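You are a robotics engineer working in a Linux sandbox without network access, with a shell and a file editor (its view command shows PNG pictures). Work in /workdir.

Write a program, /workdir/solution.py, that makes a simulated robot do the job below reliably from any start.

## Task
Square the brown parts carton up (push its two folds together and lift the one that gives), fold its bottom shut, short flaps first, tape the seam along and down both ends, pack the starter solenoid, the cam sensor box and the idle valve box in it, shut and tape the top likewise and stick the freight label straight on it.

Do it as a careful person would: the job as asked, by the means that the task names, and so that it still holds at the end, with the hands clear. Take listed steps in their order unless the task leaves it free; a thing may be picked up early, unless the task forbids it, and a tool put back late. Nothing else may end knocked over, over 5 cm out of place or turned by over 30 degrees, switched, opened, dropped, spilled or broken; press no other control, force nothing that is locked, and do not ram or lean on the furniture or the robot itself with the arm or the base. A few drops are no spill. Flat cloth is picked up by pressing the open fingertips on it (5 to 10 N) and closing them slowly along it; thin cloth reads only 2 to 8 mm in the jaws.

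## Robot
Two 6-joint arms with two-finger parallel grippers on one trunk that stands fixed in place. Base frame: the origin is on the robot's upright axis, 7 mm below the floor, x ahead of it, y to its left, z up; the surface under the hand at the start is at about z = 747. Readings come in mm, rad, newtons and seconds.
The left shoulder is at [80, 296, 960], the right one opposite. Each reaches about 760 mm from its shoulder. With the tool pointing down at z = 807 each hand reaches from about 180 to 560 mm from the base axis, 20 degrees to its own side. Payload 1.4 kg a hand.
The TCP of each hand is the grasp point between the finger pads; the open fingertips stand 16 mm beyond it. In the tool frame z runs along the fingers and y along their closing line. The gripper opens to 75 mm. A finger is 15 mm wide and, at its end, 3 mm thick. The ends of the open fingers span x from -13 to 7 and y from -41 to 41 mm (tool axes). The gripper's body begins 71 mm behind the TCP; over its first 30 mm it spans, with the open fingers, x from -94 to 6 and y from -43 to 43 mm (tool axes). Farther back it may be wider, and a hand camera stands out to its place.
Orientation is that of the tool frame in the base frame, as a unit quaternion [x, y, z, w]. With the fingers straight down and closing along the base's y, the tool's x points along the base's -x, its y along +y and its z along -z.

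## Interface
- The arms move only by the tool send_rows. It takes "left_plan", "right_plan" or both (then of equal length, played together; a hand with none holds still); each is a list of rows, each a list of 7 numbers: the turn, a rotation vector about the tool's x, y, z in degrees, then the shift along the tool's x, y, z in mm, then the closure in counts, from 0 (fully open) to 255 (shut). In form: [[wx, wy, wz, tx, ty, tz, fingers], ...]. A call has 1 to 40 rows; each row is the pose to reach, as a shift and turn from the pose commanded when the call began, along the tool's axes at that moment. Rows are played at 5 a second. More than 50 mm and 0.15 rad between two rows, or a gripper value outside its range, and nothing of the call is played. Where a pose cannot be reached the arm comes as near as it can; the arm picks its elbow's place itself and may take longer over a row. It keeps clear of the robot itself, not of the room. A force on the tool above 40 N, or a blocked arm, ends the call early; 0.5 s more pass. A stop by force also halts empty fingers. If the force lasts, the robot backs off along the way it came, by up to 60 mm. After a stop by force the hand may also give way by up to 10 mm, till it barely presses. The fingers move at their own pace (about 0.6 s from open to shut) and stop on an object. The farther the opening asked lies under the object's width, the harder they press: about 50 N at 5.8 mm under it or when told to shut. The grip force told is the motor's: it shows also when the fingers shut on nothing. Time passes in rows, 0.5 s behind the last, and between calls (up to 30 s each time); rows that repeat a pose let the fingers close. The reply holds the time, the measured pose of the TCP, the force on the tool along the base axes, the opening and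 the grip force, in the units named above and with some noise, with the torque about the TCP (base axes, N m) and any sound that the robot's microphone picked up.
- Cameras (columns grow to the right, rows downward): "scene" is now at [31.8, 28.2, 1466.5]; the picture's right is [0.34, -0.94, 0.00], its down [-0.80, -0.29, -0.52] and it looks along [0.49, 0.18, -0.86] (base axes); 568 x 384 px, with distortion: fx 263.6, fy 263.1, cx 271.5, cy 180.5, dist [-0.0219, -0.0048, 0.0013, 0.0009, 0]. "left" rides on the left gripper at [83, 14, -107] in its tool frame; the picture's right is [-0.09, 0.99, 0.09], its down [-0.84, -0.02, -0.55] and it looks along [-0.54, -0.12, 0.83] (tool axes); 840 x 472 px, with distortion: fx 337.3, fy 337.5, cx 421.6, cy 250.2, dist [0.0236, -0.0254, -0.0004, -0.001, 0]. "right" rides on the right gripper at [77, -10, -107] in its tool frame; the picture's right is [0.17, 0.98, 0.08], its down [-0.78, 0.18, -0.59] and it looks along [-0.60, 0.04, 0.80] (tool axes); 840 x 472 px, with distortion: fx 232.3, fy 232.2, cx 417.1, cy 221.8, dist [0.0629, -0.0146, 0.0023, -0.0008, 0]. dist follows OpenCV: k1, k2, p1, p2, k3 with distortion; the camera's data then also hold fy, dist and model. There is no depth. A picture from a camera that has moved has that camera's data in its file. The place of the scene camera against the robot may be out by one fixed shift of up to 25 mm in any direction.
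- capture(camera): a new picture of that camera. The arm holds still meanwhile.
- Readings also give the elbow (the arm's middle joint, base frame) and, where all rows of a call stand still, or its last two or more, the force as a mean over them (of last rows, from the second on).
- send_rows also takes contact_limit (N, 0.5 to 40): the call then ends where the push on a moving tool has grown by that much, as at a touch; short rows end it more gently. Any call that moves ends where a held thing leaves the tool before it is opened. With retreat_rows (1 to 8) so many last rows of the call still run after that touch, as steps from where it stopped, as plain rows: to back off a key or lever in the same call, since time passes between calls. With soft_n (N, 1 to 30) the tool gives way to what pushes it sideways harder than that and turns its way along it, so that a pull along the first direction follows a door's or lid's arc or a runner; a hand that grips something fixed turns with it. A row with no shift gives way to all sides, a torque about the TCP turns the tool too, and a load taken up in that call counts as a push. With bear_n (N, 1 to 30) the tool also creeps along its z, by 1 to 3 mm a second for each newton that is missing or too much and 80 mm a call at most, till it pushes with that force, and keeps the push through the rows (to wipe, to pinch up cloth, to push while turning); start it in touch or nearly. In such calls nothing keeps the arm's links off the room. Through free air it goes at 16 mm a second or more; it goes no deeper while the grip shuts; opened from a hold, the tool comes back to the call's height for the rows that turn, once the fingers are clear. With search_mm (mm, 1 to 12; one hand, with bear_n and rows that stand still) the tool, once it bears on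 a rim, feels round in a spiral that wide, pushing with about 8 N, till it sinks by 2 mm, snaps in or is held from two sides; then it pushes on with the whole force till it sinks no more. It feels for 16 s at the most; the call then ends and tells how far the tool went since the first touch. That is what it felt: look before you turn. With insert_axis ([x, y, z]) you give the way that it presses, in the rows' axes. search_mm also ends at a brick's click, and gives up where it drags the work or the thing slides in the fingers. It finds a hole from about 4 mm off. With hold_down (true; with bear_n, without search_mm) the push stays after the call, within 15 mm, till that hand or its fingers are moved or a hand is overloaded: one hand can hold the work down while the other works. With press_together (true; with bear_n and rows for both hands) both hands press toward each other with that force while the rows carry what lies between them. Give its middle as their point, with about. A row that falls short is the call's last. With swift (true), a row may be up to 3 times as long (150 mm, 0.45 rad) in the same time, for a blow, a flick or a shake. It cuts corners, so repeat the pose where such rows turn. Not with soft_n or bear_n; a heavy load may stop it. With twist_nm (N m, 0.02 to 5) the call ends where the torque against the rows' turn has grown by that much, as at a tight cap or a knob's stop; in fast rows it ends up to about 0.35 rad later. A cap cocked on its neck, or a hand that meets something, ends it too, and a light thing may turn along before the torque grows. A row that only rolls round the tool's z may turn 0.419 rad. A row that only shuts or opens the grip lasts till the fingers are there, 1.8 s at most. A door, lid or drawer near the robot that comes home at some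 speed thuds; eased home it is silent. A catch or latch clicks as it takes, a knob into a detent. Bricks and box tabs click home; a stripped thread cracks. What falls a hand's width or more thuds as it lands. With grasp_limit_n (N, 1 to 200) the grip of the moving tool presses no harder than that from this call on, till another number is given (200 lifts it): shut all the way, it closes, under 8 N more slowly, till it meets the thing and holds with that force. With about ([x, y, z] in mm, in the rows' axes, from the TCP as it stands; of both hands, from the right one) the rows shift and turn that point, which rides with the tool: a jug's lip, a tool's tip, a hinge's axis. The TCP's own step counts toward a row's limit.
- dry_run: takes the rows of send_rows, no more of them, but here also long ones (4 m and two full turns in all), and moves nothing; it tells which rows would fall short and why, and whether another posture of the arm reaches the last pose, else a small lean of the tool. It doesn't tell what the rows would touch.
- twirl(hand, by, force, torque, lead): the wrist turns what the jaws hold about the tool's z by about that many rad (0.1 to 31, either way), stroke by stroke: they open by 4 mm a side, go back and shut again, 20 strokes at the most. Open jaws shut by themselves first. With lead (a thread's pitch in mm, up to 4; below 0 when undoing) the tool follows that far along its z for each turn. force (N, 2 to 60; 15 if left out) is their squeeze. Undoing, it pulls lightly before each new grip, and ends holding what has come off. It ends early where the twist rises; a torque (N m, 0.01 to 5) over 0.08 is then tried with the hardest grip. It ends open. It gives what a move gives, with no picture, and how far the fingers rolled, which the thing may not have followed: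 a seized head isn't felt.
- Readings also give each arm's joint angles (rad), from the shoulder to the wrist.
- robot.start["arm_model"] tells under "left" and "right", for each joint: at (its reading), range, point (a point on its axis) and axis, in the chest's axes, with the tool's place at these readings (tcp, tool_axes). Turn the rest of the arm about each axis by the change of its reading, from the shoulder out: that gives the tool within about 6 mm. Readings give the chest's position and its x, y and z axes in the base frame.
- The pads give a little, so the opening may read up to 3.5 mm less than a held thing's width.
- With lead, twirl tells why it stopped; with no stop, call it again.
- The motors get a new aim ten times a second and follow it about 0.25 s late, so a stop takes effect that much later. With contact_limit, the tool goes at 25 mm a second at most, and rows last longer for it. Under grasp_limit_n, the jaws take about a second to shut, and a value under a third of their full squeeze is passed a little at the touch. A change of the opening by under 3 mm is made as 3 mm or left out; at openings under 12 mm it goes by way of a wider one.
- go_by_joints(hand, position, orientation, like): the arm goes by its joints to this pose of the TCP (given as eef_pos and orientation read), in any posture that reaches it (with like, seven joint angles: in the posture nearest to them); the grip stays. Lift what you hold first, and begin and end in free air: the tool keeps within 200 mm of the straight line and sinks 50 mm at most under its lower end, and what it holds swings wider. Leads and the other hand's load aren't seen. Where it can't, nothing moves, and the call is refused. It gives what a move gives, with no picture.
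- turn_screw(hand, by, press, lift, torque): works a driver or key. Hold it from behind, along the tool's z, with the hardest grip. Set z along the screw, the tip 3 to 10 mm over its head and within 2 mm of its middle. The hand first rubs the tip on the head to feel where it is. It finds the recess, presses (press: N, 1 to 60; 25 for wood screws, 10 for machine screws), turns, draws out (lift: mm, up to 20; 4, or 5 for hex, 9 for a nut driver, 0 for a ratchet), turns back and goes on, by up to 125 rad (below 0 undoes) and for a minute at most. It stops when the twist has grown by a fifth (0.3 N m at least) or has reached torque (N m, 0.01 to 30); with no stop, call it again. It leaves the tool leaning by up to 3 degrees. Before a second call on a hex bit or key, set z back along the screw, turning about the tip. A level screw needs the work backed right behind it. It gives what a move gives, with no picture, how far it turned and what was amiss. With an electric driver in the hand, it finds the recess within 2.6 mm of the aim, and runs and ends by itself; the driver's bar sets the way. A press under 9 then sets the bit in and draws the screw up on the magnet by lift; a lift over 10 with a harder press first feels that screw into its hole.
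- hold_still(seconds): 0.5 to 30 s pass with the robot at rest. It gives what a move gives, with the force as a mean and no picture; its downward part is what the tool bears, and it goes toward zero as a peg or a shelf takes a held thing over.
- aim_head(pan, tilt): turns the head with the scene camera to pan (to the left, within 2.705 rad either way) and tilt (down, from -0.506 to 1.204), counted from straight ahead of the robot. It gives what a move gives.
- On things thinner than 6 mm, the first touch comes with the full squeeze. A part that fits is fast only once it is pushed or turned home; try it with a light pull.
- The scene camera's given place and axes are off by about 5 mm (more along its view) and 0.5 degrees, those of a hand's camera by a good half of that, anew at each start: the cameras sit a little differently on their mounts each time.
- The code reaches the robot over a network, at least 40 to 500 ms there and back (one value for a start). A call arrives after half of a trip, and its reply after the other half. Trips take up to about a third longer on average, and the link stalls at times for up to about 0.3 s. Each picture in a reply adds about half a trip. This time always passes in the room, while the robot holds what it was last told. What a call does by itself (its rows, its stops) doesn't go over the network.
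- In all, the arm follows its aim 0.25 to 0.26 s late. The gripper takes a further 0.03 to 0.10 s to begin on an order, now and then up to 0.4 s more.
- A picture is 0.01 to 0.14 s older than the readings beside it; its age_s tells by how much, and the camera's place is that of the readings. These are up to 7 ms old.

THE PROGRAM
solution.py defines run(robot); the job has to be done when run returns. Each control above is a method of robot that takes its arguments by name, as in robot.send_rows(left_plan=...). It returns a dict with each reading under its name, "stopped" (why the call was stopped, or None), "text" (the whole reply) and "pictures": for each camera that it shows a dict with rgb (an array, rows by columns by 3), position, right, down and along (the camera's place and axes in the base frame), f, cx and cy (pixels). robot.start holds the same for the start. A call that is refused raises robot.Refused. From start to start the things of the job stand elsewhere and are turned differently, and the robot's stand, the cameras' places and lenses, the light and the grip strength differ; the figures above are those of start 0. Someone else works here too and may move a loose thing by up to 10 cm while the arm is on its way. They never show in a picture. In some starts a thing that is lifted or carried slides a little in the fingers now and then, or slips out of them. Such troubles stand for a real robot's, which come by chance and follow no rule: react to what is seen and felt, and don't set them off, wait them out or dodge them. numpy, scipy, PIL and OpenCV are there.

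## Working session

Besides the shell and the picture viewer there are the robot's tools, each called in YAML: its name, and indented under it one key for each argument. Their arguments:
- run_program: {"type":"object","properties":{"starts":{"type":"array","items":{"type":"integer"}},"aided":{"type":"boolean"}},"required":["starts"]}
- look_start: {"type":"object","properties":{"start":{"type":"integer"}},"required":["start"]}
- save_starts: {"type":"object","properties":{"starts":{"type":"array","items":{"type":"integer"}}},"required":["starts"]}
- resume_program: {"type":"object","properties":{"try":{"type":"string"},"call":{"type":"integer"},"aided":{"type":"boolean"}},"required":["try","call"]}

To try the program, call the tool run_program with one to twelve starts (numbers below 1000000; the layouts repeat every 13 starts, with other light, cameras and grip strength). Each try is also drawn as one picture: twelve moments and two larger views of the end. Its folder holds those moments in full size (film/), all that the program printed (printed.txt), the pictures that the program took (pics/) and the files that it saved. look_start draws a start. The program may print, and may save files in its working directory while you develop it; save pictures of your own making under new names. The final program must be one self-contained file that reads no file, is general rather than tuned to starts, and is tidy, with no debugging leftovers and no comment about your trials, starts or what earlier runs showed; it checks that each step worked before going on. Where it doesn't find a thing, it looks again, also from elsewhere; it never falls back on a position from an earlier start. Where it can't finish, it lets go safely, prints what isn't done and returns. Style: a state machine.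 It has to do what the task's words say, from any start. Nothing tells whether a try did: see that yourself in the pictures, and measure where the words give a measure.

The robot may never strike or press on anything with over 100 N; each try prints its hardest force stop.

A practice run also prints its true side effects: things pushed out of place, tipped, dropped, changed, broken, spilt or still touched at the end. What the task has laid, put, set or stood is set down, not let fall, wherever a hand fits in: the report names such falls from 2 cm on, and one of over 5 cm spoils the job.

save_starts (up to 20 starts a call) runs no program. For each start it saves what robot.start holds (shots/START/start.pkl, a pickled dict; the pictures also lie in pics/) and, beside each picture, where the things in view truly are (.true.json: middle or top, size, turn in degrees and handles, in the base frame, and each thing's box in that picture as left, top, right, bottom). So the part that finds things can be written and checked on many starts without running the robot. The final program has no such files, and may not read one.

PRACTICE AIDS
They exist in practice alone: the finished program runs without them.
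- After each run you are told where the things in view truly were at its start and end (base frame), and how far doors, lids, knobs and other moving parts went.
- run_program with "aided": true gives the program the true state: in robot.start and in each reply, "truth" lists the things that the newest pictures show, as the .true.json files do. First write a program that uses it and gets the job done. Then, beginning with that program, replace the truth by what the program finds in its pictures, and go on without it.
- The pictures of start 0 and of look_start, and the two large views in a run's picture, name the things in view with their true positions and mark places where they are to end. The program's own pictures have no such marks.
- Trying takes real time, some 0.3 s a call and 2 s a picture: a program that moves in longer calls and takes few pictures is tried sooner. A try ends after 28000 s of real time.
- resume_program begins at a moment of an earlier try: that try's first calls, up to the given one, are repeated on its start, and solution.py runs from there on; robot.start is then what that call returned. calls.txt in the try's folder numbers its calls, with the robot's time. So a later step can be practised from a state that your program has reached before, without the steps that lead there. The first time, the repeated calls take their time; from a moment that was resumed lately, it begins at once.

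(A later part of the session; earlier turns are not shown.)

run_program:
  starts: [65,66,67,70,71,72,73,75]
  aided: true

```text
start 65: the program ran to its end; ended at 1287 s after 485 calls; force stops 0; side effects: none; picture: runs/090_start65/film.png
truly, at the start (base frame, mm): brown parts carton middle [472.0, -12.0, 748.0], turned -106.0 degrees; starter solenoid middle [343.0, 258.0, 771.0], turned -37.0 degrees; brown parts carton inside top [429.0, 1.0, 830.0], turned -106.0 degrees; cam sensor box middle [445.0, 380.0, 765.0], turned 40.0 degrees; idle valve box middle [448.0, 286.0, 770.0], turned -88.0 degrees; freight label middle [559.0, 237.0, 822.0], turned -125.0 degrees; brown parts carton back bottom flap middle [340.0, -140.0, 758.0], turned to 0.0 degrees (shut 90.0, open 0.0); brown parts carton right bottom flap middle [334.0, -175.0, 751.0], turned to -0.0 degrees (shut 90.0, open 0.0); brown parts carton front bottom flap middle [384.0, 14.0, 748.0], turned to 0.0 degrees (shut 90.0, open 0.0); brown parts carton left bottom flap middle [397.0, 46.0, 755.0], turned to 0.0 degrees (shut 90.0, open 0.0); brown parts carton back wall middle [427.0, -165.0, 758.0], turned to 178.0 degrees (shut 90.0, open 0.0); brown parts carton left wall middle [481.0, 22.0, 755.0], turned to 2.0 degrees (shut 90.0, open 0.0); brown parts carton back top flap middle [515.0, -191.0, 758.0], turned to 0.0 degrees (shut 90.0, open 0.0); brown parts carton front top flap middle [559.0, -37.0, 748.0], turned to 0.0 degrees (shut 90.0, open 0.0); brown parts carton left top flap middle [565.0, -2.0, 755.0], turned to 0.0 degrees (shut 90.0, open 0.0)
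truly, at the end (base frame, mm): idle valve box middle [408.0, -97.0, 777.0], turned 144.0 degrees; freight label middle [451.0, -159.0, 852.0], turned -130.0 degrees; label feeder middle [580.0, 222.0, 784.0], turned -125.0 degrees
truly, parts that move: brown parts carton back bottom flap turns from 90 (shut) to 0 (open) degrees: 0 at the start, -2.3 to 90.3 on the way, 90 at the end; brown parts carton right bottom flap turns from 90 (shut) to 0 (open) degrees: -0 at the start, -0.1 to 155.1 on the way, 89.7 at the end; brown parts carton front bottom flap turns from 90 (shut) to 0 (open) degrees: 0 at the start, -0.1 to 90.3 on the way, 90 at the end; brown parts carton left bottom flap turns from 90 (shut) to 0 (open) degrees: 0 at the start, -5.9 to 155.6 on the way, 89.7 at the end; brown parts carton back wall turns from 90 (shut) to 0 (open) degrees: 178 at the start, 45 to 178 on the way, 90.9 at the end; brown parts carton left wall turns from 90 (shut) to 0 (open) degrees: 2 at the start, 2 to 135 on the way, 89.1 at the end; brown parts carton back top flap turns from 90 (shut) to 0 (open) degrees: 0 at the start, -1.4 to 90.3 on the way, 90.2 at the end; brown parts carton front top flap turns from 90 (shut) to 0 (open) degrees: 0 at the start, -0.2 to 90.3 on the way, 90.2 at the end

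start 66: the program ran to its end; ended at 1102 s after 385 calls; force stops 0; side effects: none; picture: runs/090_start66/film.png
truly, at the start (base frame, mm): brown parts carton middle [507.0, -181.0, 739.0], turned -121.0 degrees; starter solenoid middle [403.0, 139.0, 761.0], turned -6.0 degrees; brown parts carton inside top [469.0, -158.0, 821.0], turned -121.0 degrees; cam sensor box middle [401.0, 310.0, 757.0], turned 66.0 degrees; idle valve box middle [541.0, 74.0, 762.0], turned 10.0 degrees; freight label middle [493.0, 260.0, 812.0], turned -98.0 degrees; brown parts carton front bottom flap middle [429.0, -134.0, 739.0], turned to 0.0 degrees (shut 90.0, open 0.0); brown parts carton back bottom flap middle [347.0, -272.0, 748.0], turned to 0.0 degrees (shut 90.0, open 0.0); brown parts carton left bottom flap middle [450.0, -106.0, 746.0], turned to 0.0 degrees (shut 90.0, open 0.0); brown parts carton right bottom flap middle [333.0, -304.0, 742.0], turned to -0.0 degrees (shut 90.0, open 0.0); brown parts carton back wall middle [426.0, -318.0, 748.0], turned to 178.0 degrees (shut 90.0, open 0.0); brown parts carton left wall middle [525.0, -151.0, 746.0], turned to 2.0 degrees (shut 90.0, open 0.0); label feeder middle [518.0, 257.0, 775.0], turned -98.0 degrees; brown parts carton front top flap middle [586.0, -228.0, 739.0], turned to 0.0 degrees (shut 90.0, open 0.0); brown parts carton left top flap middle [601.0, -195.0, 746.0], turned to 0.0 degrees (shut 90.0, open 0.0); brown parts carton back top flap middle [504.0, -365.0, 748.0], turned to 0.0 degrees (shut 90.0, open 0.0)
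truly, at the end (base frame, mm): brown parts carton middle [592.0, -151.0, 790.0], turned -96.0 degrees; idle valve box middle [499.0, -78.0, 769.0], turned -90.0 degrees; freight label middle [497.0, 263.0, 812.0], turned -100.0 degrees; red tape gun middle [307.0, -540.0, 766.0], turned 16.0 degrees; label feeder middle [523.0, 259.0, 775.0], turned -100.0 degrees
truly, parts that move: brown parts carton front bottom flap turns from 90 (shut) to 0 (open) degrees: 0 at the start, 0 to 90.3 on the way, 90 at the end; brown parts carton back bottom flap turns from 90 (shut) to 0 (open) degrees: 0 at the start, -2.6 to 90.3 on the way, 90 at the end; brown parts carton left bottom flap turns from 90 (shut) to 0 (open) degrees: 0 at the start, -5.6 to 156.1 on the way, 89.7 at the end; brown parts carton right bottom flap turns from 90 (shut) to 0 (open) degrees: -0 at the start, -0 to 156.1 on the way, 89.8 at the end; brown parts carton back wall turns from 90 (shut) to 0 (open) degrees: 178 at the start, 45 to 178 on the way, 92.4 at the end; brown parts carton left wall turns from 90 (shut) to 0 (open) degrees: 2 at the start, 2 to 135 on the way, 87.6 at the end; brown parts carton front top flap turns from 90 (shut) to 0 (open) degrees: 0 at the start, -0.8 to 3.5 on the way, -0.5 at the end; brown parts carton left top flap turns from 90 (shut) to 0 (open) degrees: 0 at the start, -2.4 to 117.6 on the way, 80.7 at the end
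Trouble in packing the parts: the cam sensor box is not in the hand as it should be.
Trouble in packing the parts: the cam sensor box is not in the hand as it should be.
Trouble in folding the long top flaps: no long flap of the carton is within reach.
Trouble in folding the long top flaps: no long flap of the carton is within reach.
Trouble in folding the long top flaps: no long flap of the carton is within reach.

start 67: the program ran to its end; ended at 152 s after 69 calls; force stops 0; side effects: none; picture: runs/090_start67/film.png
truly, at the start (base frame, mm): brown parts carton middle [365.0, -111.0, 748.0], turned -109.0 degrees; starter solenoid middle [512.0, 120.0, 770.0], turned -110.0 degrees; brown parts carton inside top [323.0, -96.0, 830.0], turned -109.0 degrees; cam sensor box middle [597.0, 25.0, 766.0], turned 97.0 degrees; idle valve box middle [606.0, 248.0, 771.0], turned -39.0 degrees; freight label middle [737.0, -60.0, 822.0], turned -138.0 degrees; brown parts carton left wall middle [376.0, -78.0, 755.0], turned to 2.0 degrees (shut 90.0, open 0.0); brown parts carton left bottom flap middle [293.0, -49.0, 755.0], turned to 0.0 degrees (shut 90.0, open 0.0); brown parts carton front bottom flap middle [278.0, -81.0, 748.0], turned to 0.0 degrees (shut 90.0, open 0.0); brown parts carton back wall middle [313.0, -262.0, 758.0], turned to 178.0 degrees (shut 90.0, open 0.0); brown parts carton back bottom flap middle [227.0, -233.0, 758.0], turned to 0.0 degrees (shut 90.0, open 0.0); brown parts carton left top flap middle [459.0, -106.0, 755.0], turned to 0.0 degrees (shut 90.0, open 0.0); brown parts carton front top flap middle [451.0, -140.0, 748.0], turned to 0.0 degrees (shut 90.0, open 0.0); brown parts carton right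 bottom flap middle [219.0, -267.0, 751.0], turned to -0.0 degrees (shut 90.0, open 0.0); brown parts carton back top flap middle [400.0, -292.0, 758.0], turned to 0.0 degrees (shut 90.0, open 0.0); red tape gun middle [241.0, -475.0, 776.0], turned 2.0 degrees
truly, at the end (base frame, mm): brown parts carton middle [365.0, -111.0, 748.0], turned -109.0 degrees; starter solenoid middle [512.0, 120.0, 770.0], turned -110.0 degrees; brown parts carton inside top [323.0, -96.0, 830.0], turned -109.0 degrees; cam sensor box middle [597.0, 25.0, 766.0], turned 97.0 degrees; idle valve box middle [606.0, 248.0, 771.0], turned -39.0 degrees; freight label middle [737.0, -60.0, 822.0], turned -138.0 degrees; red tape gun middle [241.0, -475.0, 776.0], turned 2.0 degrees; brown parts carton right wall middle [302.0, -296.0, 751.0], turned to 2.0 degrees (shut 90.0, open 0.0); brown parts carton right bottom flap middle [219.0, -267.0, 751.0], turned to -0.0 degrees (shut 90.0, open 0.0); brown parts carton back wall middle [313.0, -262.0, 758.0], turned to 178.0 degrees (shut 90.0, open 0.0); brown parts carton back bottom flap middle [227.0, -233.0, 758.0], turned to 0.0 degrees (shut 90.0, open 0.0); brown parts carton right top flap middle [385.0, -324.0, 751.0], turned to -0.0 degrees (shut 90.0, open 0.0); brown parts carton back top flap middle [400.0, -292.0, 758.0], turned to 0.0 degrees (shut 90.0, open 0.0); brown parts carton front bottom flap middle [278.0, -81.0, 748.0], turned to 0.0 degrees (shut 90.0, open 0.0); brown parts carton front top flap middle [451.0, -140.0, 748.0], turned to 0.0 degrees (shut 90.0, open 0.0); brown parts carton left wall middle [376.0, -78.0, 755.0], turned to 2.0 degrees (shut 90.0, open 0.0)
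truly, parts that move: brown parts carton left wall turns from 90 (shut) to 0 (open) degrees: 2 at the start, 2 to 2 on the way, 2 at the end; brown parts carton left bottom flap turns from 90 (shut) to 0 (open) degrees: 0 at the start, 0 to 0 on the way, 0 at the end; brown parts carton front bottom flap turns from 90 (shut) to 0 (open) degrees: 0 at the start, 0 to 0 on the way, 0 at the end; brown parts carton back wall turns from 90 (shut) to 0 (open) degrees: 178 at the start, 178 to 178 on the way, 178 at the end; brown parts carton back bottom flap turns from 90 (shut) to 0 (open) degrees: 0 at the start, 0 to 0 on the way, 0 at the end; brown parts carton left top flap turns from 90 (shut) to 0 (open) degrees: 0 at the start, 0 to 0 on the way, 0 at the end; brown parts carton front top flap turns from 90 (shut) to 0 (open) degrees: 0 at the start, 0 to 0 on the way, 0 at the end; brown parts carton right bottom flap turns from 90 (shut) to 0 (open) degrees: -0 at the start, -0 to -0 on the way, -0 at the end
Trouble in making room round the carton: a move fell short.
Trouble in making room round the carton: a move fell short.
Trouble in making room round the carton: a move fell short.

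start 70: the program ran to its end; ended at 816 s after 339 calls; force stops 0; side effects: wj valve box is still touched; picture: runs/090_start70/film.png
truly, at the start (base frame, mm): brown parts carton middle [499.0, -122.0, 735.0], turned -95.0 degrees; starter solenoid middle [384.0, 223.0, 757.0], turned 78.0 degrees; brown parts carton inside top [454.0, -119.0, 816.0], turned -95.0 degrees; cam sensor box middle [529.0, 245.0, 752.0], turned 124.0 degrees; idle valve box middle [516.0, 104.0, 756.0], turned 44.0 degrees; freight label middle [635.0, 148.0, 808.0], turned -95.0 degrees; brown parts carton left bottom flap middle [414.0, -80.0, 741.0], turned to 0.0 degrees (shut 90.0, open 0.0); brown parts carton front bottom flap middle [407.0, -115.0, 735.0], turned to 0.0 degrees (shut 90.0, open 0.0); brown parts carton back bottom flap middle [395.0, -274.0, 744.0], turned to 0.0 degrees (shut 90.0, open 0.0); brown parts carton left wall middle [501.0, -87.0, 741.0], turned to 2.0 degrees (shut 90.0, open 0.0); label feeder middle [661.0, 146.0, 770.0], turned -95.0 degrees; brown parts carton back wall middle [486.0, -281.0, 744.0], turned to 178.0 degrees (shut 90.0, open 0.0); brown parts carton left top flap middle [588.0, -94.0, 741.0], turned to 0.0 degrees (shut 90.0, open 0.0); brown parts carton front top flap middle [590.0, -129.0, 735.0], turned to 0.0 degrees (shut 90.0, open 0.0); brown parts carton back top flap middle [577.0, -289.0, 744.0], turned to 0.0 degrees (shut 90.0, open 0.0)
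truly, at the end (base frame, mm): brown parts carton middle [410.0, 5.0, 785.0], turned -7.0 degrees; starter solenoid middle [442.0, -125.0, 762.0], turned 177.0 degrees; brown parts carton inside top [400.0, -76.0, 741.0], turned -7.0 degrees; cam sensor box middle [460.0, -47.0, 759.0], turned 171.0 degrees; idle valve box middle [519.0, 98.0, 781.0], turned 44.0 degrees; freight label middle [635.0, 148.0, 808.0], turned -95.0 degrees; brown parts carton front top flap middle [410.0, 5.0, 877.0], turned to -0.1 degrees (shut 90.0, open 0.0); label feeder middle [661.0, 146.0, 770.0], turned -95.0 degrees; brown parts carton front bottom flap middle [405.0, -36.0, 735.0], turned to 90.2 degrees (shut 90.0, open 0.0); brown parts carton right wall middle [519.0, -92.0, 785.0], turned to 87.6 degrees (shut 90.0, open 0.0); brown parts carton right top flap middle [519.0, -92.0, 873.0], turned to -0.1 degrees (shut 90.0, open 0.0); brown parts carton right bottom flap middle [478.0, -88.0, 738.0], turned to 89.9 degrees (shut 90.0, open 0.0); brown parts carton back bottom flap middle [401.0, -118.0, 735.0], turned to 90.2 degrees (shut 90.0, open 0.0); brown parts carton left wall middle [287.0, -62.0, 785.0], turned to 87.6 degrees (shut 90.0, open 0.0); brown parts carton back wall middle [395.0, -158.0, 785.0], turned to 92.4 degrees (shut 90.0, open 0.0); brown parts carton left top flap middle [287.0, -62.0, 873.0], turned to 0.0 degrees (shut 90.0, open 0.0)
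truly, parts that move: brown parts carton left bottom flap turns from 90 (shut) to 0 (open) degrees: 0 at the start, -5.6 to 155 on the way, 89.9 at the end; brown parts carton front bottom flap turns from 90 (shut) to 0 (open) degrees: 0 at the start, 0 to 90.3 on the way, 90.2 at the end; brown parts carton back bottom flap turns from 90 (shut) to 0 (open) degrees: 0 at the start, -2.4 to 90.3 on the way, 90.2 at the end; brown parts carton left wall turns from 90 (shut) to 0 (open) degrees: 2 at the start, 2 to 135 on the way, 87.6 at the end; brown parts carton back wall turns from 90 (shut) to 0 (open) degrees: 178 at the start, 45 to 178 on the way, 92.4 at the end; brown parts carton left top flap turns from 90 (shut) to 0 (open) degrees: 0 at the start, 0 to 0 on the way, 0 at the end; brown parts carton front top flap turns from 90 (shut) to 0 (open) degrees: 0 at the start, -0.1 to 3.2 on the way, -0.1 at the end; brown parts carton back top flap turns from 90 (shut) to 0 (open) degrees: 0 at the start, -0.2 to 1.6 on the way, 1.5 at the end
Trouble in folding the short bottom flaps: the carton is no longer where it was.
Trouble in packing the parts: a move ended early, stopped in row 4 (left hand): the held thing left the tool.
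Trouble in packing the parts: a move ended early, stopped in row 4 (left hand): the held thing left the tool.
Trouble in packing the parts: a move ended early, stopped in row 4 (left hand): the held thing left the tool.
Trouble in packing the parts: a move ended early, stopped in row 3 (left hand): the held thing left the tool.

start 71: the program ran to its end; ended at 1234 s after 458 calls; force stops 0; side effects: none; picture: runs/090_start71/film.png
truly, at the start (base frame, mm): starter solenoid middle [554.0, 126.0, 767.0], turned 176.0 degrees; brown parts carton inside top [459.0, -88.0, 828.0], turned -112.0 degrees; cam sensor box middle [575.0, 363.0, 765.0], turned -165.0 degrees; idle valve box middle [439.0, 149.0, 770.0], turned -160.0 degrees; freight label middle [680.0, 131.0, 819.0], turned -93.0 degrees; brown parts carton back bottom flap middle [356.0, -220.0, 755.0], turned to 0.0 degrees (shut 90.0, open 0.0); brown parts carton front bottom flap middle [415.0, -71.0, 746.0], turned to 0.0 degrees (shut 90.0, open 0.0); brown parts carton left bottom flap middle [432.0, -40.0, 753.0], turned to 0.0 degrees (shut 90.0, open 0.0); brown parts carton right bottom flap middle [347.0, -254.0, 749.0], turned to -0.0 degrees (shut 90.0, open 0.0); brown parts carton back wall middle [441.0, -253.0, 755.0], turned to 178.0 degrees (shut 90.0, open 0.0); brown parts carton left wall middle [513.0, -72.0, 753.0], turned to 2.0 degrees (shut 90.0, open 0.0); brown parts carton back top flap middle [526.0, -287.0, 755.0], turned to 0.0 degrees (shut 90.0, open 0.0); brown parts carton front top flap middle [585.0, -139.0, 746.0], turned to 0.0 degrees (shut 90.0, open 0.0); brown parts carton left top flap middle [594.0, -104.0, 753.0], turned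 to 0.0 degrees (shut 90.0, open 0.0)
truly, at the end (base frame, mm): brown parts carton middle [600.0, 113.0, 796.0], turned -44.0 degrees; brown parts carton inside top [544.0, 54.0, 752.0], turned -44.0 degrees; idle valve box middle [501.0, 113.0, 777.0], turned 136.0 degrees; freight label middle [561.0, 69.0, 849.0], turned -134.0 degrees; brown parts carton left wall middle [460.0, 134.0, 796.0], turned to 89.2 degrees (shut 90.0, open 0.0); brown parts carton left top flap middle [490.0, 106.0, 843.0], turned to 89.9 degrees (shut 90.0, open 0.0); brown parts carton front top flap middle [572.0, 84.0, 847.0], turned to 90.2 degrees (shut 90.0, open 0.0)
truly, parts that move: brown parts carton back bottom flap turns from 90 (shut) to 0 (open) degrees: 0 at the start, -2.9 to 90.3 on the way, 90 at the end; brown parts carton front bottom flap turns from 90 (shut) to 0 (open) degrees: 0 at the start, 0 to 90.3 on the way, 90 at the end; brown parts carton left bottom flap turns from 90 (shut) to 0 (open) degrees: 0 at the start, -5.6 to 157 on the way, 89.7 at the end; brown parts carton right bottom flap turns from 90 (shut) to 0 (open) degrees: -0 at the start, -0.1 to 155 on the way, 89.7 at the end; brown parts carton back wall turns from 90 (shut) to 0 (open) degrees: 178 at the start, 45 to 178 on the way, 90.8 at the end; brown parts carton left wall turns from 90 (shut) to 0 (open) degrees: 2 at the start, 2 to 135 on the way, 89.2 at the end; brown parts carton back top flap turns from 90 (shut) to 0 (open) degrees: 0 at the start, -3 to 90.3 on the way, 90.2 at the end; brown parts carton front top flap turns from 90 (shut) to 0 (open) degrees: 0 at the start, -0.2 to 90.3 on the way, 90.2 at the end

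start 72: the program ran to its end; ended at 1248 s after 477 calls; force stops 0; side effects: none; picture: runs/090_start72/film.png
truly, at the start (base frame, mm): brown parts carton middle [504.0, -144.0, 750.0], turned -112.0 degrees; starter solenoid middle [422.0, 299.0, 772.0], turned 122.0 degrees; brown parts carton inside top [463.0, -127.0, 831.0], turned -112.0 degrees; cam sensor box middle [339.0, 111.0, 769.0], turned 102.0 degrees; idle valve box middle [445.0, 78.0, 774.0], turned -4.0 degrees; freight label middle [569.0, 213.0, 823.0], turned -103.0 degrees; brown parts carton front bottom flap middle [420.0, -110.0, 750.0], turned to 0.0 degrees (shut 90.0, open 0.0); brown parts carton left bottom flap middle [436.0, -79.0, 756.0], turned to 0.0 degrees (shut 90.0, open 0.0); brown parts carton back bottom flap middle [360.0, -258.0, 759.0], turned to 0.0 degrees (shut 90.0, open 0.0); brown parts carton left wall middle [517.0, -111.0, 756.0], turned to 2.0 degrees (shut 90.0, open 0.0); brown parts carton right bottom flap middle [351.0, -292.0, 753.0], turned to -0.0 degrees (shut 90.0, open 0.0); brown parts carton back wall middle [445.0, -292.0, 759.0], turned to 178.0 degrees (shut 90.0, open 0.0); brown parts carton left top flap middle [599.0, -144.0, 756.0], turned to 0.0 degrees (shut 90.0, open 0.0); brown parts carton front top flap middle [589.0, -178.0, 750.0], turned to 0.0 degrees (shut 90.0, open 0.0); brown parts carton back top flap middle [530.0, -326.0, 759.0], turned to 0.0 degrees (shut 90.0, open 0.0); label feeder middle [594.0, 207.0, 785.0], turned -103.0 degrees
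truly, at the end (base frame, mm): brown parts carton middle [520.0, -56.0, 800.0], turned -32.0 degrees; brown parts carton inside top [476.0, -125.0, 756.0], turned -32.0 degrees; idle valve box middle [440.0, -108.0, 791.0], turned -29.0 degrees; freight label middle [466.0, -152.0, 853.0], turned -122.0 degrees; red tape gun middle [453.0, -517.0, 777.0], turned 42.0 degrees; label feeder middle [594.0, 207.0, 785.0], turned -103.0 degrees
truly, parts that move: brown parts carton front bottom flap turns from 90 (shut) to 0 (open) degrees: 0 at the start, 0 to 90.3 on the way, 90 at the end; brown parts carton left bottom flap turns from 90 (shut) to 0 (open) degrees: 0 at the start, -5.8 to 154.8 on the way, 89.7 at the end; brown parts carton back bottom flap turns from 90 (shut) to 0 (open) degrees: 0 at the start, -2.8 to 90.3 on the way, 90 at the end; brown parts carton left wall turns from 90 (shut) to 0 (open) degrees: 2 at the start, 2 to 135 on the way, 89.1 at the end; brown parts carton right bottom flap turns from 90 (shut) to 0 (open) degrees: -0 at the start, -0.2 to 153.3 on the way, 89.7 at the end; brown parts carton back wall turns from 90 (shut) to 0 (open) degrees: 178 at the start, 45 to 178 on the way, 90.9 at the end; brown parts carton left top flap turns from 90 (shut) to 0 (open) degrees: 0 at the start, -1.3 to 102.4 on the way, 89.9 at the end; brown parts carton front top flap turns from 90 (shut) to 0 (open) degrees: 0 at the start, 0 to 90.3 on the way, 90.2 at the end

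start 73: the program ran to its end; ended at 1290 s after 469 calls; force stops 0; side effects: none; picture: runs/090_start73/film.png
truly, at the start (base frame, mm): brown parts carton middle [378.0, -123.0, 734.0], turned -96.0 degrees; starter solenoid middle [320.0, 281.0, 756.0], turned 68.0 degrees; brown parts carton inside top [334.0, -118.0, 816.0], turned -96.0 degrees; cam sensor box middle [309.0, 148.0, 752.0], turned 46.0 degrees; idle valve box middle [412.0, 137.0, 757.0], turned 110.0 degrees; freight label middle [549.0, 137.0, 808.0], turned -69.0 degrees; brown parts carton left bottom flap middle [295.0, -79.0, 741.0], turned to 0.0 degrees (shut 90.0, open 0.0); brown parts carton front bottom flap middle [287.0, -113.0, 734.0], turned to 0.0 degrees (shut 90.0, open 0.0); brown parts carton left wall middle [382.0, -88.0, 741.0], turned to 2.0 degrees (shut 90.0, open 0.0); brown parts carton back bottom flap middle [271.0, -272.0, 744.0], turned to 0.0 degrees (shut 90.0, open 0.0); brown parts carton back wall middle [362.0, -282.0, 744.0], turned to 178.0 degrees (shut 90.0, open 0.0); brown parts carton left top flap middle [469.0, -97.0, 741.0], turned to 0.0 degrees (shut 90.0, open 0.0); brown parts carton front top flap middle [469.0, -132.0, 734.0], turned to 0.0 degrees (shut 90.0, open 0.0); brown parts carton back top flap middle [453.0, -291.0, 744.0], turned to 0.0 degrees (shut 90.0, open 0.0); label feeder middle [574.0, 146.0, 770.0], turned -69.0 degrees; red tape gun middle [470.0, -464.0, 761.0], turned -20.0 degrees
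truly, at the end (base frame, mm): brown parts carton middle [527.0, 77.0, 785.0], turned -34.0 degrees; brown parts carton inside top [482.0, 9.0, 740.0], turned -34.0 degrees; idle valve box middle [420.0, 54.0, 764.0], turned 147.0 degrees; freight label middle [514.0, 36.0, 838.0], turned -125.0 degrees; brown parts carton left wall middle [386.0, 73.0, 785.0], turned to 88.9 degrees (shut 90.0, open 0.0); brown parts carton left top flap middle [420.0, 51.0, 832.0], turned to 89.9 degrees (shut 90.0, open 0.0); red tape gun middle [467.0, -464.0, 761.0], turned -21.0 degrees; label feeder middle [574.0, 148.0, 770.0], turned -70.0 degrees
truly, parts that move: brown parts carton left bottom flap turns from 90 (shut) to 0 (open) degrees: 0 at the start, -5.6 to 154.7 on the way, 89.7 at the end; brown parts carton front bottom flap turns from 90 (shut) to 0 (open) degrees: 0 at the start, 0 to 90.3 on the way, 90 at the end; brown parts carton left wall turns from 90 (shut) to 0 (open) degrees: 2 at the start, 2 to 135 on the way, 88.9 at the end; brown parts carton back bottom flap turns from 90 (shut) to 0 (open) degrees: 0 at the start, -2.4 to 90.3 on the way, 90 at the end; brown parts carton back wall turns from 90 (shut) to 0 (open) degrees: 178 at the start, 45 to 178 on the way, 91.1 at the end; brown parts carton left top flap turns from 90 (shut) to 0 (open) degrees: 0 at the start, -2.3 to 115 on the way, 89.9 at the end; brown parts carton front top flap turns from 90 (shut) to 0 (open) degrees: 0 at the start, -1 to 90.3 on the way, 90.2 at the end; brown parts carton back top flap turns from 90 (shut) to 0 (open) degrees: 0 at the start, -1.7 to 90.3 on the way, 90.2 at the end

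start 75: the program ran to its end; ended at 1408 s after 507 calls; force stops 1, the hardest at 41 N; side effects: none; picture: runs/090_start75/film.png
truly, at the start (base frame, mm): brown parts carton middle [407.0, 10.0, 745.0], turned -108.0 degrees; starter solenoid middle [401.0, 238.0, 767.0], turned -20.0 degrees; brown parts carton inside top [364.0, 24.0, 827.0], turned -108.0 degrees; cam sensor box middle [281.0, 241.0, 763.0], turned 118.0 degrees; idle valve box middle [336.0, 362.0, 768.0], turned -166.0 degrees; freight label middle [487.0, 390.0, 819.0], turned -82.0 degrees; brown parts carton front bottom flap middle [320.0, 38.0, 745.0], turned to 0.0 degrees (shut 90.0, open 0.0); brown parts carton left bottom flap middle [334.0, 70.0, 752.0], turned to 0.0 degrees (shut 90.0, open 0.0); brown parts carton back bottom flap middle [271.0, -114.0, 755.0], turned to 0.0 degrees (shut 90.0, open 0.0); brown parts carton left wall middle [417.0, 43.0, 752.0], turned to 2.0 degrees (shut 90.0, open 0.0); brown parts carton back wall middle [358.0, -142.0, 755.0], turned to 178.0 degrees (shut 90.0, open 0.0); brown parts carton left top flap middle [501.0, 16.0, 752.0], turned to 0.0 degrees (shut 90.0, open 0.0); brown parts carton front top flap middle [494.0, -18.0, 745.0], turned to 0.0 degrees (shut 90.0, open 0.0); brown parts carton back top flap middle [444.0, -170.0, 755.0], turned to 0.0 degrees (shut 90.0, open 0.0); label feeder middle [512.0, 394.0, 781.0], turned -82.0 degrees
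truly, at the end (base frame, mm): brown parts carton middle [570.0, -79.0, 796.0], turned -43.0 degrees; idle valve box middle [451.0, -108.0, 775.0], turned 138.0 degrees; freight label middle [501.0, -162.0, 848.0], turned -133.0 degrees; label feeder middle [512.0, 394.0, 781.0], turned -82.0 degrees
truly, parts that move: brown parts carton front bottom flap turns from 90 (shut) to 0 (open) degrees: 0 at the start, -2 to 90.3 on the way, 90 at the end; brown parts carton left bottom flap turns from 90 (shut) to 0 (open) degrees: 0 at the start, 0 to 150.6 on the way, 89.7 at the end; brown parts carton back bottom flap turns from 90 (shut) to 0 (open) degrees: 0 at the start, -9.2 to 90.3 on the way, 90 at the end; brown parts carton left wall turns from 90 (shut) to 0 (open) degrees: 2 at the start, 2 to 135 on the way, 89.2 at the end; brown parts carton back wall turns from 90 (shut) to 0 (open) degrees: 178 at the start, 45 to 178 on the way, 90.8 at the end; brown parts carton left top flap turns from 90 (shut) to 0 (open) degrees: 0 at the start, -0.8 to 113.4 on the way, 90 at the end; brown parts carton front top flap turns from 90 (shut) to 0 (open) degrees: 0 at the start, 0 to 90.3 on the way, 90.2 at the end; brown parts carton back top flap turns from 90 (shut) to 0 (open) degrees: 0 at the start, -2 to 90.3 on the way, 90.2 at the end
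Trouble in packing the parts: a move ended early, stopped in row 8 (left hand): the force on the tool passed its limit at 41 N (the readings are from after the stop).
```

```bash
cd /workdir; for s in 65 66 67 70 71 72 73 75; do echo "-- $s"; grep -E '^!!|^NOTE|^END|CRASH' runs/090_start$s/log.txt | cut -c1-210 | head -12; done; tail -22 runs/090_start67/moves.txt | cut -c1-200
```

```text
-- 65
!! 109 a move ended early, stopped in row 3 (left hand): the held thing left the tool @ check_arrival<tuck<fold_bottom_short<step
!! 139 a move ended early, stopped in row 3 (right hand): the held thing left the tool @ check_arrival<tuck<fold_bottom_short<step
END 485 done 1287 s cpu 103
-- 66
!! 109 a move ended early, stopped in row 3 (left hand): the held thing left the tool @ check_arrival<tuck<fold_bottom_short<step
!! 268 the cam sensor box is not in the hand as it should be @ check_held<fetch<restage<pack
!! 277 the cam sensor box is not in the hand as it should be @ check_held<fetch<restage<pack
!! 383 no long flap of the carton is within reach @ tow<settle<ready_for_tape<fold_long
!! 384 no long flap of the carton is within reach @ tow<settle<ready_for_tape<fold_long
!! 385 no long flap of the carton is within reach @ tow<settle<ready_for_tape<fold_long
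END 385 fold_top_long 1098 s cpu 245
-- 67
NOTE 57 ["right hand out of reach, approached as far as the arm can: row 18 (row 18: the arm would meet the robot's body; short by 6.0 mm and 0.07 rad)"]
!! 57 a move fell short @ check_arrival<travel<lift_gun<move_gun
NOTE 63 ["right hand out of reach, approached as far as the arm can: row 18 (row 18: the arm would meet the robot's body; short by 6.0 mm and 0.07 rad)"]
!! 63 a move fell short @ check_arrival<travel<lift_gun<move_gun
NOTE 69 ["right hand out of reach, approached as far as the arm can: row 18 (row 18: the arm would meet the robot's body; short by 6.0 mm and 0.07 rad)"]
!! 69 a move fell short @ check_arrival<travel<lift_gun<move_gun
END 69 make_room 152 s cpu 16
-- 70
!! 109 a move ended early, stopped in row 3 (left hand): the held thing left the tool @ check_arrival<tuck<fold_bottom_short<step
!! 135 the carton is no longer where it was @ reach_for_carton<tuck<fold_bottom_short<step
!! 153 a move ended early, stopped in row 3 (right hand): the held thing left the tool @ check_arrival<tuck<fold_bottom_short<step
!! 286 a move ended early, stopped in row 4 (left hand): the held thing left the tool @ check_arrival<fetch<put_in<pack
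!! 311 a move ended early, stopped in row 4 (left hand): the held thing left the tool @ check_arrival<fetch<restage<pack
!! 325 a move ended early, stopped in row 4 (left hand): the held thing left the tool @ check_arrival<fetch<restage<pack
!! 339 a move ended early, stopped in row 3 (left hand): the held thing left the tool @ check_arrival<fetch<restage<pack
END 339 pack 816 s cpu 58
-- 71
!! 109 a move ended early, stopped in row 3 (left hand): the held thing left the tool @ check_arrival<tuck<fold_bottom_short<step
END 458 done 1234 s cpu 217
-- 72
NOTE 306 ['the left forearm leant on something, up to 9 N']
NOTE 307 ['the left forearm leant on something, up to 9 N']
NOTE 308 ['the left forearm leant on something, up to 9 N']
NOTE 309 ['the left forearm leant on something, up to 7 N']
END 477 done 1248 s cpu 133
-- 73
!! 109 a move ended early, stopped in row 3 (left hand): the held thing left the tool @ check_arrival<tuck<fold_bottom_short<step
END 469 done 1289 s cpu 125
-- 75
!! 109 a move ended early, stopped in row 3 (left hand): the held thing left the tool @ check_arrival<tuck<fold_bottom_short<step
!! 277 a move ended early, stopped in row 8 (left hand): the force on the tool passed its limit at 41 N (the readings @ check_arrival<fetch<put_in<pack
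END 507 done 1407 s cpu 412
  58 withdraw<step r[230 -387 842] d[0 0 -1] r[0 0 0] F[0 0 0] o74.9
  59 back_off<withdraw r[228 -365 931] d[-1 0 -1] r[-1 0 0] F[-1 -1 0] o74.9
  60 travel<park r[167 -579 1004] d[1 1 1] r[-1 0 1] F[-1 1 0] o74.9
62  locate gun False 1.0 0.47 T[241 -475 776 2 0]
62  seen 0 [332 -189 -109] d [0 0 0] 2 [0 0 0 0] [87] | W=2  |[365 -111 748] y-109 t0
62  place gun_stand [310 -570 64] 5
62 move_gun [310 -570 64]
NOTE 63 ["right hand out of reach, approached as far as the arm can: row 18 (row 18: the arm would meet the robot's body; short by 6.0 mm and 0.07 rad)"]
!! 63 a move fell short @ check_arrival<travel<lift_gun<move_gun
  63 travel<lift_gun r[231 -388 842] d[0 0 0] r[0 0 0] F[-1 0 0] o55.0
== 63 make_room 2 137 s cpu 15
  64 withdraw<step r[231 -388 842] d[1 0 0] r[0 0 0] F[0 0 0] o74.9
  65 back_off<withdraw r[230 -367 931] d[0 0 -1] r[0 0 1] F[0 1 0] o74.9
  66 travel<park r[169 -580 1004] d[3 0 1] r[0 0 1] F[1 0 0] o74.9
68  locate gun False 1.0 0.47 T[241 -475 776 2 0]
68  seen 0 [333 -189 -109] d [0 0 0] 2 [0 0 0 0] [87] | W=2  |[365 -111 748] y-109 t0
68  place gun_stand [310 -570 64] 5
68 move_gun [310 -570 64]
NOTE 69 ["right hand out of reach, approached as far as the arm can: row 18 (row 18: the arm would meet the robot's body; short by 6.0 mm and 0.07 rad)"]
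!! 69 a move fell short @ check_arrival<travel<lift_gun<move_gun
  69 travel<lift_gun r[231 -388 842] d[0 0 0] r[0 0 0] F[0 0 0] o55.0
END 69 make_room 152 s cpu 16
```

```bash
cd /workdir; cat src/pack.py
```

```text
def pick_room(rig, part, P, G):
    """The room that each grasp leaves at the part's place P, and which way round the part is best taken for it."""
    rooms = [leeway(rig, "left", np.stack([T @ G, pose(85 * UP) @ T @ G], 1), (part.name, "arm", "bench"), 75)
             for T in (P, P @ turn(UP, 180))]
    over_bench = box_gap(moved(P @ G, hand_balls(75)), rig.room["bench"])
    return np.minimum(np.max(rooms, 0), 4 * over_bench + 4), P @ turn(UP, 180 * np.argmax(rooms, 0))


def floor_of(rig, carton):
    """Axes on the floor of the upright carton, x along it toward the robot."""
    return pose([*carton.K[:2, 3], rig.table + 2 * CARD], rot(UP, heading(-np.sign(carton.K[0, 0]) * carton.K[:3, 0])))


def packing_rooms(rig, carton, parts):
    yield 50 * rig.margin("left", floor_of(rig, carton) @ pose([-36, -32, 40], rot(Y, 25) @ frame(-UP, -Y))) - 3
    yield on_bench(rig, *carton.K[:2, 3]) - 50
    yield footing(rig, carton.boxes()) + 5
    for part in parts:
        yield box_gap(np.r_[part.P[:3, 3], 0][None], [(carton.K, (LENGTH, WIDTH, 400))]) / 8


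def way_in(rig, carton, part, packed, takes):
    """A grasp that `takes` allows, the tool's poses from the part's seat up out of the carton, and their least room.

    The first two parts lie side by side at the far end, the last one before them. A beam search finds the way."""
    floor, half, chance = floor_of(rig, carton), part.size / 2, np.random.default_rng(0)
    boxes = carton_boxes(carton.K, (None,) * 4, carton.top) + [box for other in packed for box in other.boxes(floor @ other.P)]
    hand, load = hand_balls(part.size[1] + 8), part.balls() - [0, 0, 0, 3]

    def room(P, G):
        gap = box_gap(np.concatenate([moved(P @ G, hand), moved(P, load)], 1), boxes)
        return 6 + np.minimum(np.minimum(3 * gap, 200 * rig.margin("left", P @ G) - 12), 45)

    low, high = (((-60, 34, 0, -26, 0), (-42, 48, 12, 0, 18)),
                 ((-60, -44, 0, -26, -18), (-42, -24, 26, 4, 4)),
                 ((94 - half[0], -20, -6, 6, -4), (110 - half[0], 20, 14, 32, 16)))[len(packed)]
    u, v, along, tilt, lean = chance.uniform(low, high, (3000, 5)).T
    G = part.grasp(along, -tilt)
    P = floor @ pose(np.column_stack([u, v, half[2] * cosd(lean) + half[1] * np.abs(sind(lean))]),
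                     rot(UP, chance.uniform(-5, 5, len(u))) @ rot(X, lean))
    least = room(P, G)
    keep = np.argsort(-least)[:200]
    ways, G, least = P[keep, None], G[keep], np.minimum(least[keep], takes(G[keep]))
    cost = np.exp(-least / 6)
    for _ in range(14):
        keep = np.repeat(np.argsort(cost)[:25], 40)
        last, step = ways[keep, -1], chance.uniform(-1, 1, (len(keep), 5))
        P = pose(last[:, :3, 3] + step[:, :3] * [7, 5, 0] + 13.5 * UP,
                 rot(X, 4 * step[:, 2]) @ rot(Y, 5 * step[:, 3]) @ rot(UP, 2 * step[:, 4]) @ last[:, :3, :3])
        now, ahead = room(P, G[keep]), room(pose(25 * UP) @ P, G[keep])
        ways, G, least = np.concatenate([ways[keep], P[:, None]], 1), G[keep], np.minimum(least[keep], now)
        cost = cost[keep] + np.exp(-now / 6) + 0.1 * np.exp(-ahead / 12) + 0.003 * (step ** 2).sum(1)
    best = np.argmin(cost)
    return G[best], ways[best] @ G[best], least[best]


def check_held(rig, part):
    if abs(rig.opening("left") + 2 - part.size[1]) > 8:
        raise Failed(f"the {part.name} is not in the hand as it should be")


def fetch(rig, part, G, held):
    """Takes a last look at a part, grips it with the tool at G and lifts it; it then sits in the hand as `held`."""
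    P = pick_room(rig, part, part.P, G[None])[1][0]
    travel(rig, "left", pose(85 * UP) @ P @ G, OPEN, rest=3)
    part.confirm(rig, "left")
    way_round = turn(UP, 180 * (part.P[:3, 0] @ P[:3, 0] < 0))
    if apart(part.P @ way_round, P) > 130:
        raise Failed(f"the {part.name} lies otherwise than it seemed to")
    P, part.seen_close = part.P @ way_round, False
    rig.move(speed=80, rest=2, left=[pose(45 * UP) @ P @ G, P @ G])
    rig.grip(rows=7, options={"grasp_limit_n": part.squeeze}, left=SHUT)
    check_held(rig, part)
    part.hold(rig, "left", way_round @ held)
    rig.move(speed=100, left=pose(50 * UP) @ P @ G)
    check_held(rig, part)


def let_go(rig, hand, gap):
    """Lets what the hand holds bear on what is under it, and opens by that much."""
    rig.arms[hand].take()
    rig.move(speed=60, rest=2, **{hand: pushing(rig.aim(hand), -0.5 * UP)})
    rig.grip(rows=3, options={"grasp_limit_n": 200}, **{hand: closure(rig.opening(hand) + gap)})


def restage(rig, part, wanted):
    """Sets a part down anew, where the grasp `wanted` can take it."""
    tilt, lean = np.reshape(np.meshgrid(range(-50, 51, 10), range(-16, 17, 8)), (2, -1))
    G, held = part.grasp(0, tilt, lean), part.grasp(0, tilt)
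    taken = np.minimum(pick_room(rig, part, part.P, G)[0], 28 - np.abs(lean) - 0.1 * np.abs(tilt))

    def at(x, y, yaw):
        return pose([x, y, part.P[2, 3]], rot(UP, yaw))

    def rooms(place):
        yield footing(rig, part.boxes(at(*place)), (part.name,)) - 20
        yield on_bench(rig, *place[:2]) - 40
        yield pick_room(rig, part, at(*place), wanted[None])[0][0] - 8
        yield np.minimum(taken, pick_room(rig, part, at(*place), held)[0]).max()

    places = places_round(vec(400, 210, heading(part.P[:3, 0])), range(-120, 121, 30), range(-120, 181, 30), range(-90, 90, 30))
    place, room = roomiest(places, rooms, min(18, taken.max()))
    if room <= 0:
        raise Failed(f"the {part.name} is out of reach")
    laid, P = pick_room(rig, part, at(*place), held)
    k = np.argmax(np.minimum(taken, laid))
    way_round = inv(part.P) @ pick_room(rig, part, part.P, G)[1][k]
    fetch(rig, part, G[k], held[k])
    travel(rig, "left", pose(40 * UP) @ P[k] @ held[k], rest=0)
    rig.move(speed=70, left=P[k] @ held[k])
    part.lay(rig, P[k] @ way_round)
    let_go(rig, "left", 30)
    rig.move(left=pose(60 * UP) @ P[k] @ held[k])


def put_in(rig, carton, part, G, way):
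    """Takes a part down the way to its seat in the carton; from then on its pose counts from the carton's floor."""
    try:
        fetch(rig, part, G, G)
        travel(rig, "left", way[-1])
        rig.move(speed=70, rest=2, left=list(way[-2::-1]))
        if (rig.tool("left") - way[0])[2, 3] > 24:
            rig.move(speed=90, left=list(way[2:]))
            raise Failed(f"the {part.name} does not go down into the carton")
    except Failed:
        over_carton = (np.abs((inv(carton.K) @ rig.tool("left"))[:2, 3]) < [LENGTH / 2, WIDTH / 2]).all()
        if rig.opening("left") > 15 or not over_carton:
            raise
    P = rig.tool("left") @ inv(G)
    part.P = inv(floor_of(rig, carton)) @ pose([*P[:2, 3], rig.table + 2 * CARD + part.size[2] / 2], rot(UP, heading(P[:3, 0])))
    del rig.things[part.name]
    let_go(rig, "left", 11)
    rig.move(speed=90, left=[*way[1:][way[1:, 2, 3] > rig.aim("left")[2, 3]], way[-1]])
```

```bash
cd /workdir; f(){ awk -v a=$2 -v b=$3 '{n=$1; if(n=="!!"||n=="=="||n=="NOTE")n=$2; if(n+0>=a&&n+0<=b)print}' runs/$1/moves.txt | cut -c1-170; }; declare -f f > dev/f.sh; f 090_start70 280 313; echo; f 090_start66 262 300
```

```text
  280 travel<park l[328 432 1006] d[1 2 -1] r[0 0 0] F[1 1 0] o50.6
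281  seen 0 [401 -73 -7] d [0 0 0] 90 [0 0 0 0] [77] |  |[410 5 785] y-7 t90
== 281 pack 0 670 s cpu 42
281 put_in [6 0 0]
  282 travel<fetch l[523 253 849] d[0 0 -1] r[0 0 0] F[0 0 0] o74.6
283  confirm cam sensor box [527 248 -54] [527 246 -55] 0.96 1.0 T[529 245 752 124 0]
  284 fetch<put_in l[524 251 768] d[0 0 3] r[0 0 0] F[0 0 0] o74.6
  285 fetch<put_in l[524 251 766] d[0 0 1] r[0 0 0] F[0 0 1] o41.3
!! 286 a move ended early, stopped in row 4 (left hand): the held thing left the tool @ check_arrival<fetch<put_in<pack
  286 fetch<put_in l[526 250 817] d[4 -1 5] r[0 -1 0] F[-3 0 0] o10.6
== 286 pack 1 686 s cpu 43
  287 withdraw<step l[530 251 790] d[6 -1 25] r[0 -1 0] F[-2 0 8] o0.0
  288 withdraw<step l[532 251 793] d[8 -1 28] r[0 -2 0] F[1 0 0] o19.9
  289 back_off<withdraw l[519 267 879] d[-1 0 -4] r[0 0 0] F[0 0 1] o19.9
  290 travel<park l[327 429 1007] d[1 -1 -1] r[0 0 0] F[1 0 1] o19.9
293  seen 0 [401 -74 -7] d [0 0 0] 90 [0 0 0 0] [76] |  |[410 5 785] y-7 t90
293 seek_all_over
294  locate cam sensor box [525 245 -52] 0.93 0.72 T[528 242 752 126 0]
294 put_in [6 0 0]
  295 travel<fetch l[522 253 853] d[1 2 4] r[0 0 0] F[1 -1 0] o74.9
296  confirm cam sensor box [525 245 -52] [526 244 -53] 0.95 1.0 T[528 242 752 126 0]
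  297 fetch<put_in l[523 250 767] d[1 1 2] r[0 -1 0] F[0 0 1] o74.9
  298 fetch<put_in l[521 249 764] d[0 0 -1] r[0 0 0] F[-1 0 1] o41.3
  299 fetch<put_in l[522 249 813] d[0 0 -2] r[0 0 0] F[-1 0 -1] o41.3
  300 travel<put_in l[445 -56 967] d[2 0 4] r[-1 0 0] F[0 1 0] o41.3
  301 put_in<pack l[453 -50 779] d[2 -1 4] r[0 -1 0] F[-1 2 -1] o41.3
  302 let_go<put_in l[451 -49 776] d[0 0 1] r[0 0 0] F[1 0 2] o41.3
  303 let_go<put_in l[449 -48 772] d[-1 1 -3] r[0 0 0] F[0 -1 0] o52.3
  304 put_in<pack l[445 -55 960] d[2 1 -3] r[0 0 0] F[1 -1 0] o52.3
  305 travel<park l[330 432 1006] d[4 2 -1] r[0 0 0] F[1 1 0] o52.3
306  seen 0 [401 -73 -7] d [0 0 0] 90 [0 0 0 0] [78] |  |[410 5 785] y-7 t90
== 306 pack 0 735 s cpu 46
306 restage [-6 0 0]
306  place restage [400 210 -139] 11
  307 travel<fetch l[515 110 865] d[0 2 3] r[0 0 0] F[-1 0 -1] o74.9
308  confirm idle valve box [515 108 -139] [511 106 -137] 0.95 0.98 T[516 104 756 44 0]
  309 fetch<restage l[513 106 780] d[2 0 3] r[0 0 0] F[0 1 0] o74.9
  310 fetch<restage l[512 107 778] d[1 0 1] r[0 0 0] F[0 0 1] o56.4
!! 311 a move ended early, stopped in row 4 (left hand): the held thing left the tool @ check_arrival<fetch<restage<pack
  311 fetch<restage l[517 106 833] d[6 -3 7] r[-1 -2 0] F[-1 0 0] o40.6
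== 311 pack 1 752 s cpu 50
  312 travel<withdraw l[514 106 829] d[3 0 8] r[0 -1 0] F[4 -2 0] o10.6
  313 withdraw<step l[516 105 799] d[5 -1 23] r[0 -1 0] F[-1 0 5] o0.0

  262 put_in<pack l[443 -140 964] d[1 0 -3] r[0 0 0] F[1 -2 1] o53.6
  263 travel<park l[334 432 1002] d[0 2 -3] r[0 0 0] F[0 0 0] o53.6
264  seen 0 [405 -112 -4] d [0 0 0] 90 [0 0 0 0] [66] |  |[395 -36 790] y-5 t90
== 264 pack 0 696 s cpu 56
264 restage [0 0 0]
264  place restage [370 210 -114] 6
  265 travel<fetch l[405 317 852] d[2 0 -1] r[0 0 0] F[0 1 0] o75.2
266  confirm cam sensor box [403 316 -114] [404 317 -114] 1.02 1.0 T[401 310 757 66 0]
  267 fetch<restage l[429 317 809] d[24 1 41] r[4 -11 3] F[-7 -4 14] o75.2
  268 fetch<restage l[450 315 817] d[45 -1 49] r[2 -15 2] F[2 0 12] o15.2
!! 268 the cam sensor box is not in the hand as it should be @ check_held<fetch<restage<pack
== 268 pack 1 716 s cpu 59
  269 withdraw<step l[443 318 813] d[38 2 45] r[3 -14 3] F[-2 0 11] o35.6
  270 back_off<withdraw l[416 299 892] d[-1 0 -3] r[0 0 0] F[-1 1 -1] o35.2
  271 travel<park l[334 430 1004] d[0 0 -1] r[0 0 0] F[0 0 0] o35.2
272  seen 0 [405 -112 -4] d [0 0 0] 90 [0 0 0 0] [66] |  |[395 -36 790] y-5 t90
272 seek_all_over
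273  locate cam sensor box [403 316 66] 0.99 0.73 T[401 310 757 66 0]
273 restage [0 0 0]
273  place restage [370 210 66] 6
  274 travel<fetch l[404 317 851] d[0 1 -2] r[0 0 0] F[1 0 0] o75.2
275  confirm cam sensor box [403 316 66] [404 317 66] 1.02 1.0 T[401 310 757 66 0]
  276 fetch<restage l[428 321 810] d[24 4 41] r[4 -11 3] F[-9 -2 14] o75.2
  277 fetch<restage l[447 320 820] d[43 4 51] r[4 -15 3] F[-1 0 12] o3.2
!! 277 the cam sensor box is not in the hand as it should be @ check_held<fetch<restage<pack
== 277 pack 2 746 s cpu 63
  278 withdraw<step l[441 322 816] d[37 6 47] r[4 -13 3] F[0 2 11] o23.6
  279 back_off<withdraw l[415 303 893] d[0 0 -4] r[0 1 0] F[0 0 -1] o23.2
  280 travel<park l[334 430 1004] d[0 0 -1] r[0 0 0] F[0 0 0] o23.2
281  seen 0 [404 -112 -4] d [0 0 0] 90 [0 0 0 0] [67] |  |[395 -36 790] y-5 t90
281 seek_all_over
282  locate cam sensor box [404 317 -114] 0.99 0.72 T[401 310 757 66 0]
282 restage [4 0 0]
282  place restage [370 210 -114] 6
  283 travel<fetch l[403 317 852] d[-1 0 -1] r[0 0 0] F[1 0 1] o75.2
284  confirm cam sensor box [404 317 -114] [405 317 -114] 1.02 1.0 T[401 310 757 66 0]
  285 fetch<restage l[407 316 768] d[2 0 0] r[0 0 0] F[0 0 0] o75.2
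  286 fetch<restage l[406 317 769] d[1 1 0] r[0 0 0] F[0 0 2] o50.4
  287 fetch<restage l[405 317 817] d[0 1 -2] r[0 0 0] F[1 0 -2] o47.6
  288 travel<restage l[371 211 809] d[1 1 1] r[0 0 0] F[-1 2 -1] o47.6
  289 restage<pack l[371 212 775] d[1 2 7] r[1 0 0] F[-2 0 2] o44.4
  290 let_go<restage l[372 211 775] d[2 1 7] r[1 0 0] F[-1 -1 3] o44.4
  291 let_go<restage l[371 210 769] d[1 0 1] r[0 0 0] F[-1 0 1] o74.4
  292 restage<pack l[368 212 825] d[-2 2 -3] r[0 0 0] F[0 0 -1] o74.4
292 put_in [0 0 0]
  293 travel<fetch l[369 210 851] d[-1 0 -2] r[0 0 0] F[0 0 0] o74.4
294  confirm cam sensor box [370 210 -114] [372 214 -114] 1.0 0.91 T[368 205 757 65 0]
  295 fetch<put_in l[373 213 770] d[1 -1 1] r[0 0 0] F[0 0 1] o74.4
  296 fetch<put_in l[372 214 768] d[0 0 -1] r[0 0 0] F[0 0 0] o44.4
  297 fetch<put_in l[371 214 817] d[-1 0 -2] r[0 0 0] F[-2 2 -1] o44.4
  298 travel<put_in l[446 -102 969] d[-1 -1 3] r[-1 0 0] F[-2 1 -2] o44.4
  299 put_in<pack l[449 -89 782] d[1 -1 4] r[0 0 0] F[-2 2 -1] o44.4
  300 let_go<put_in l[448 -90 781] d[0 -2 3] r[0 0 0] F[1 -2 2] o44.4
```

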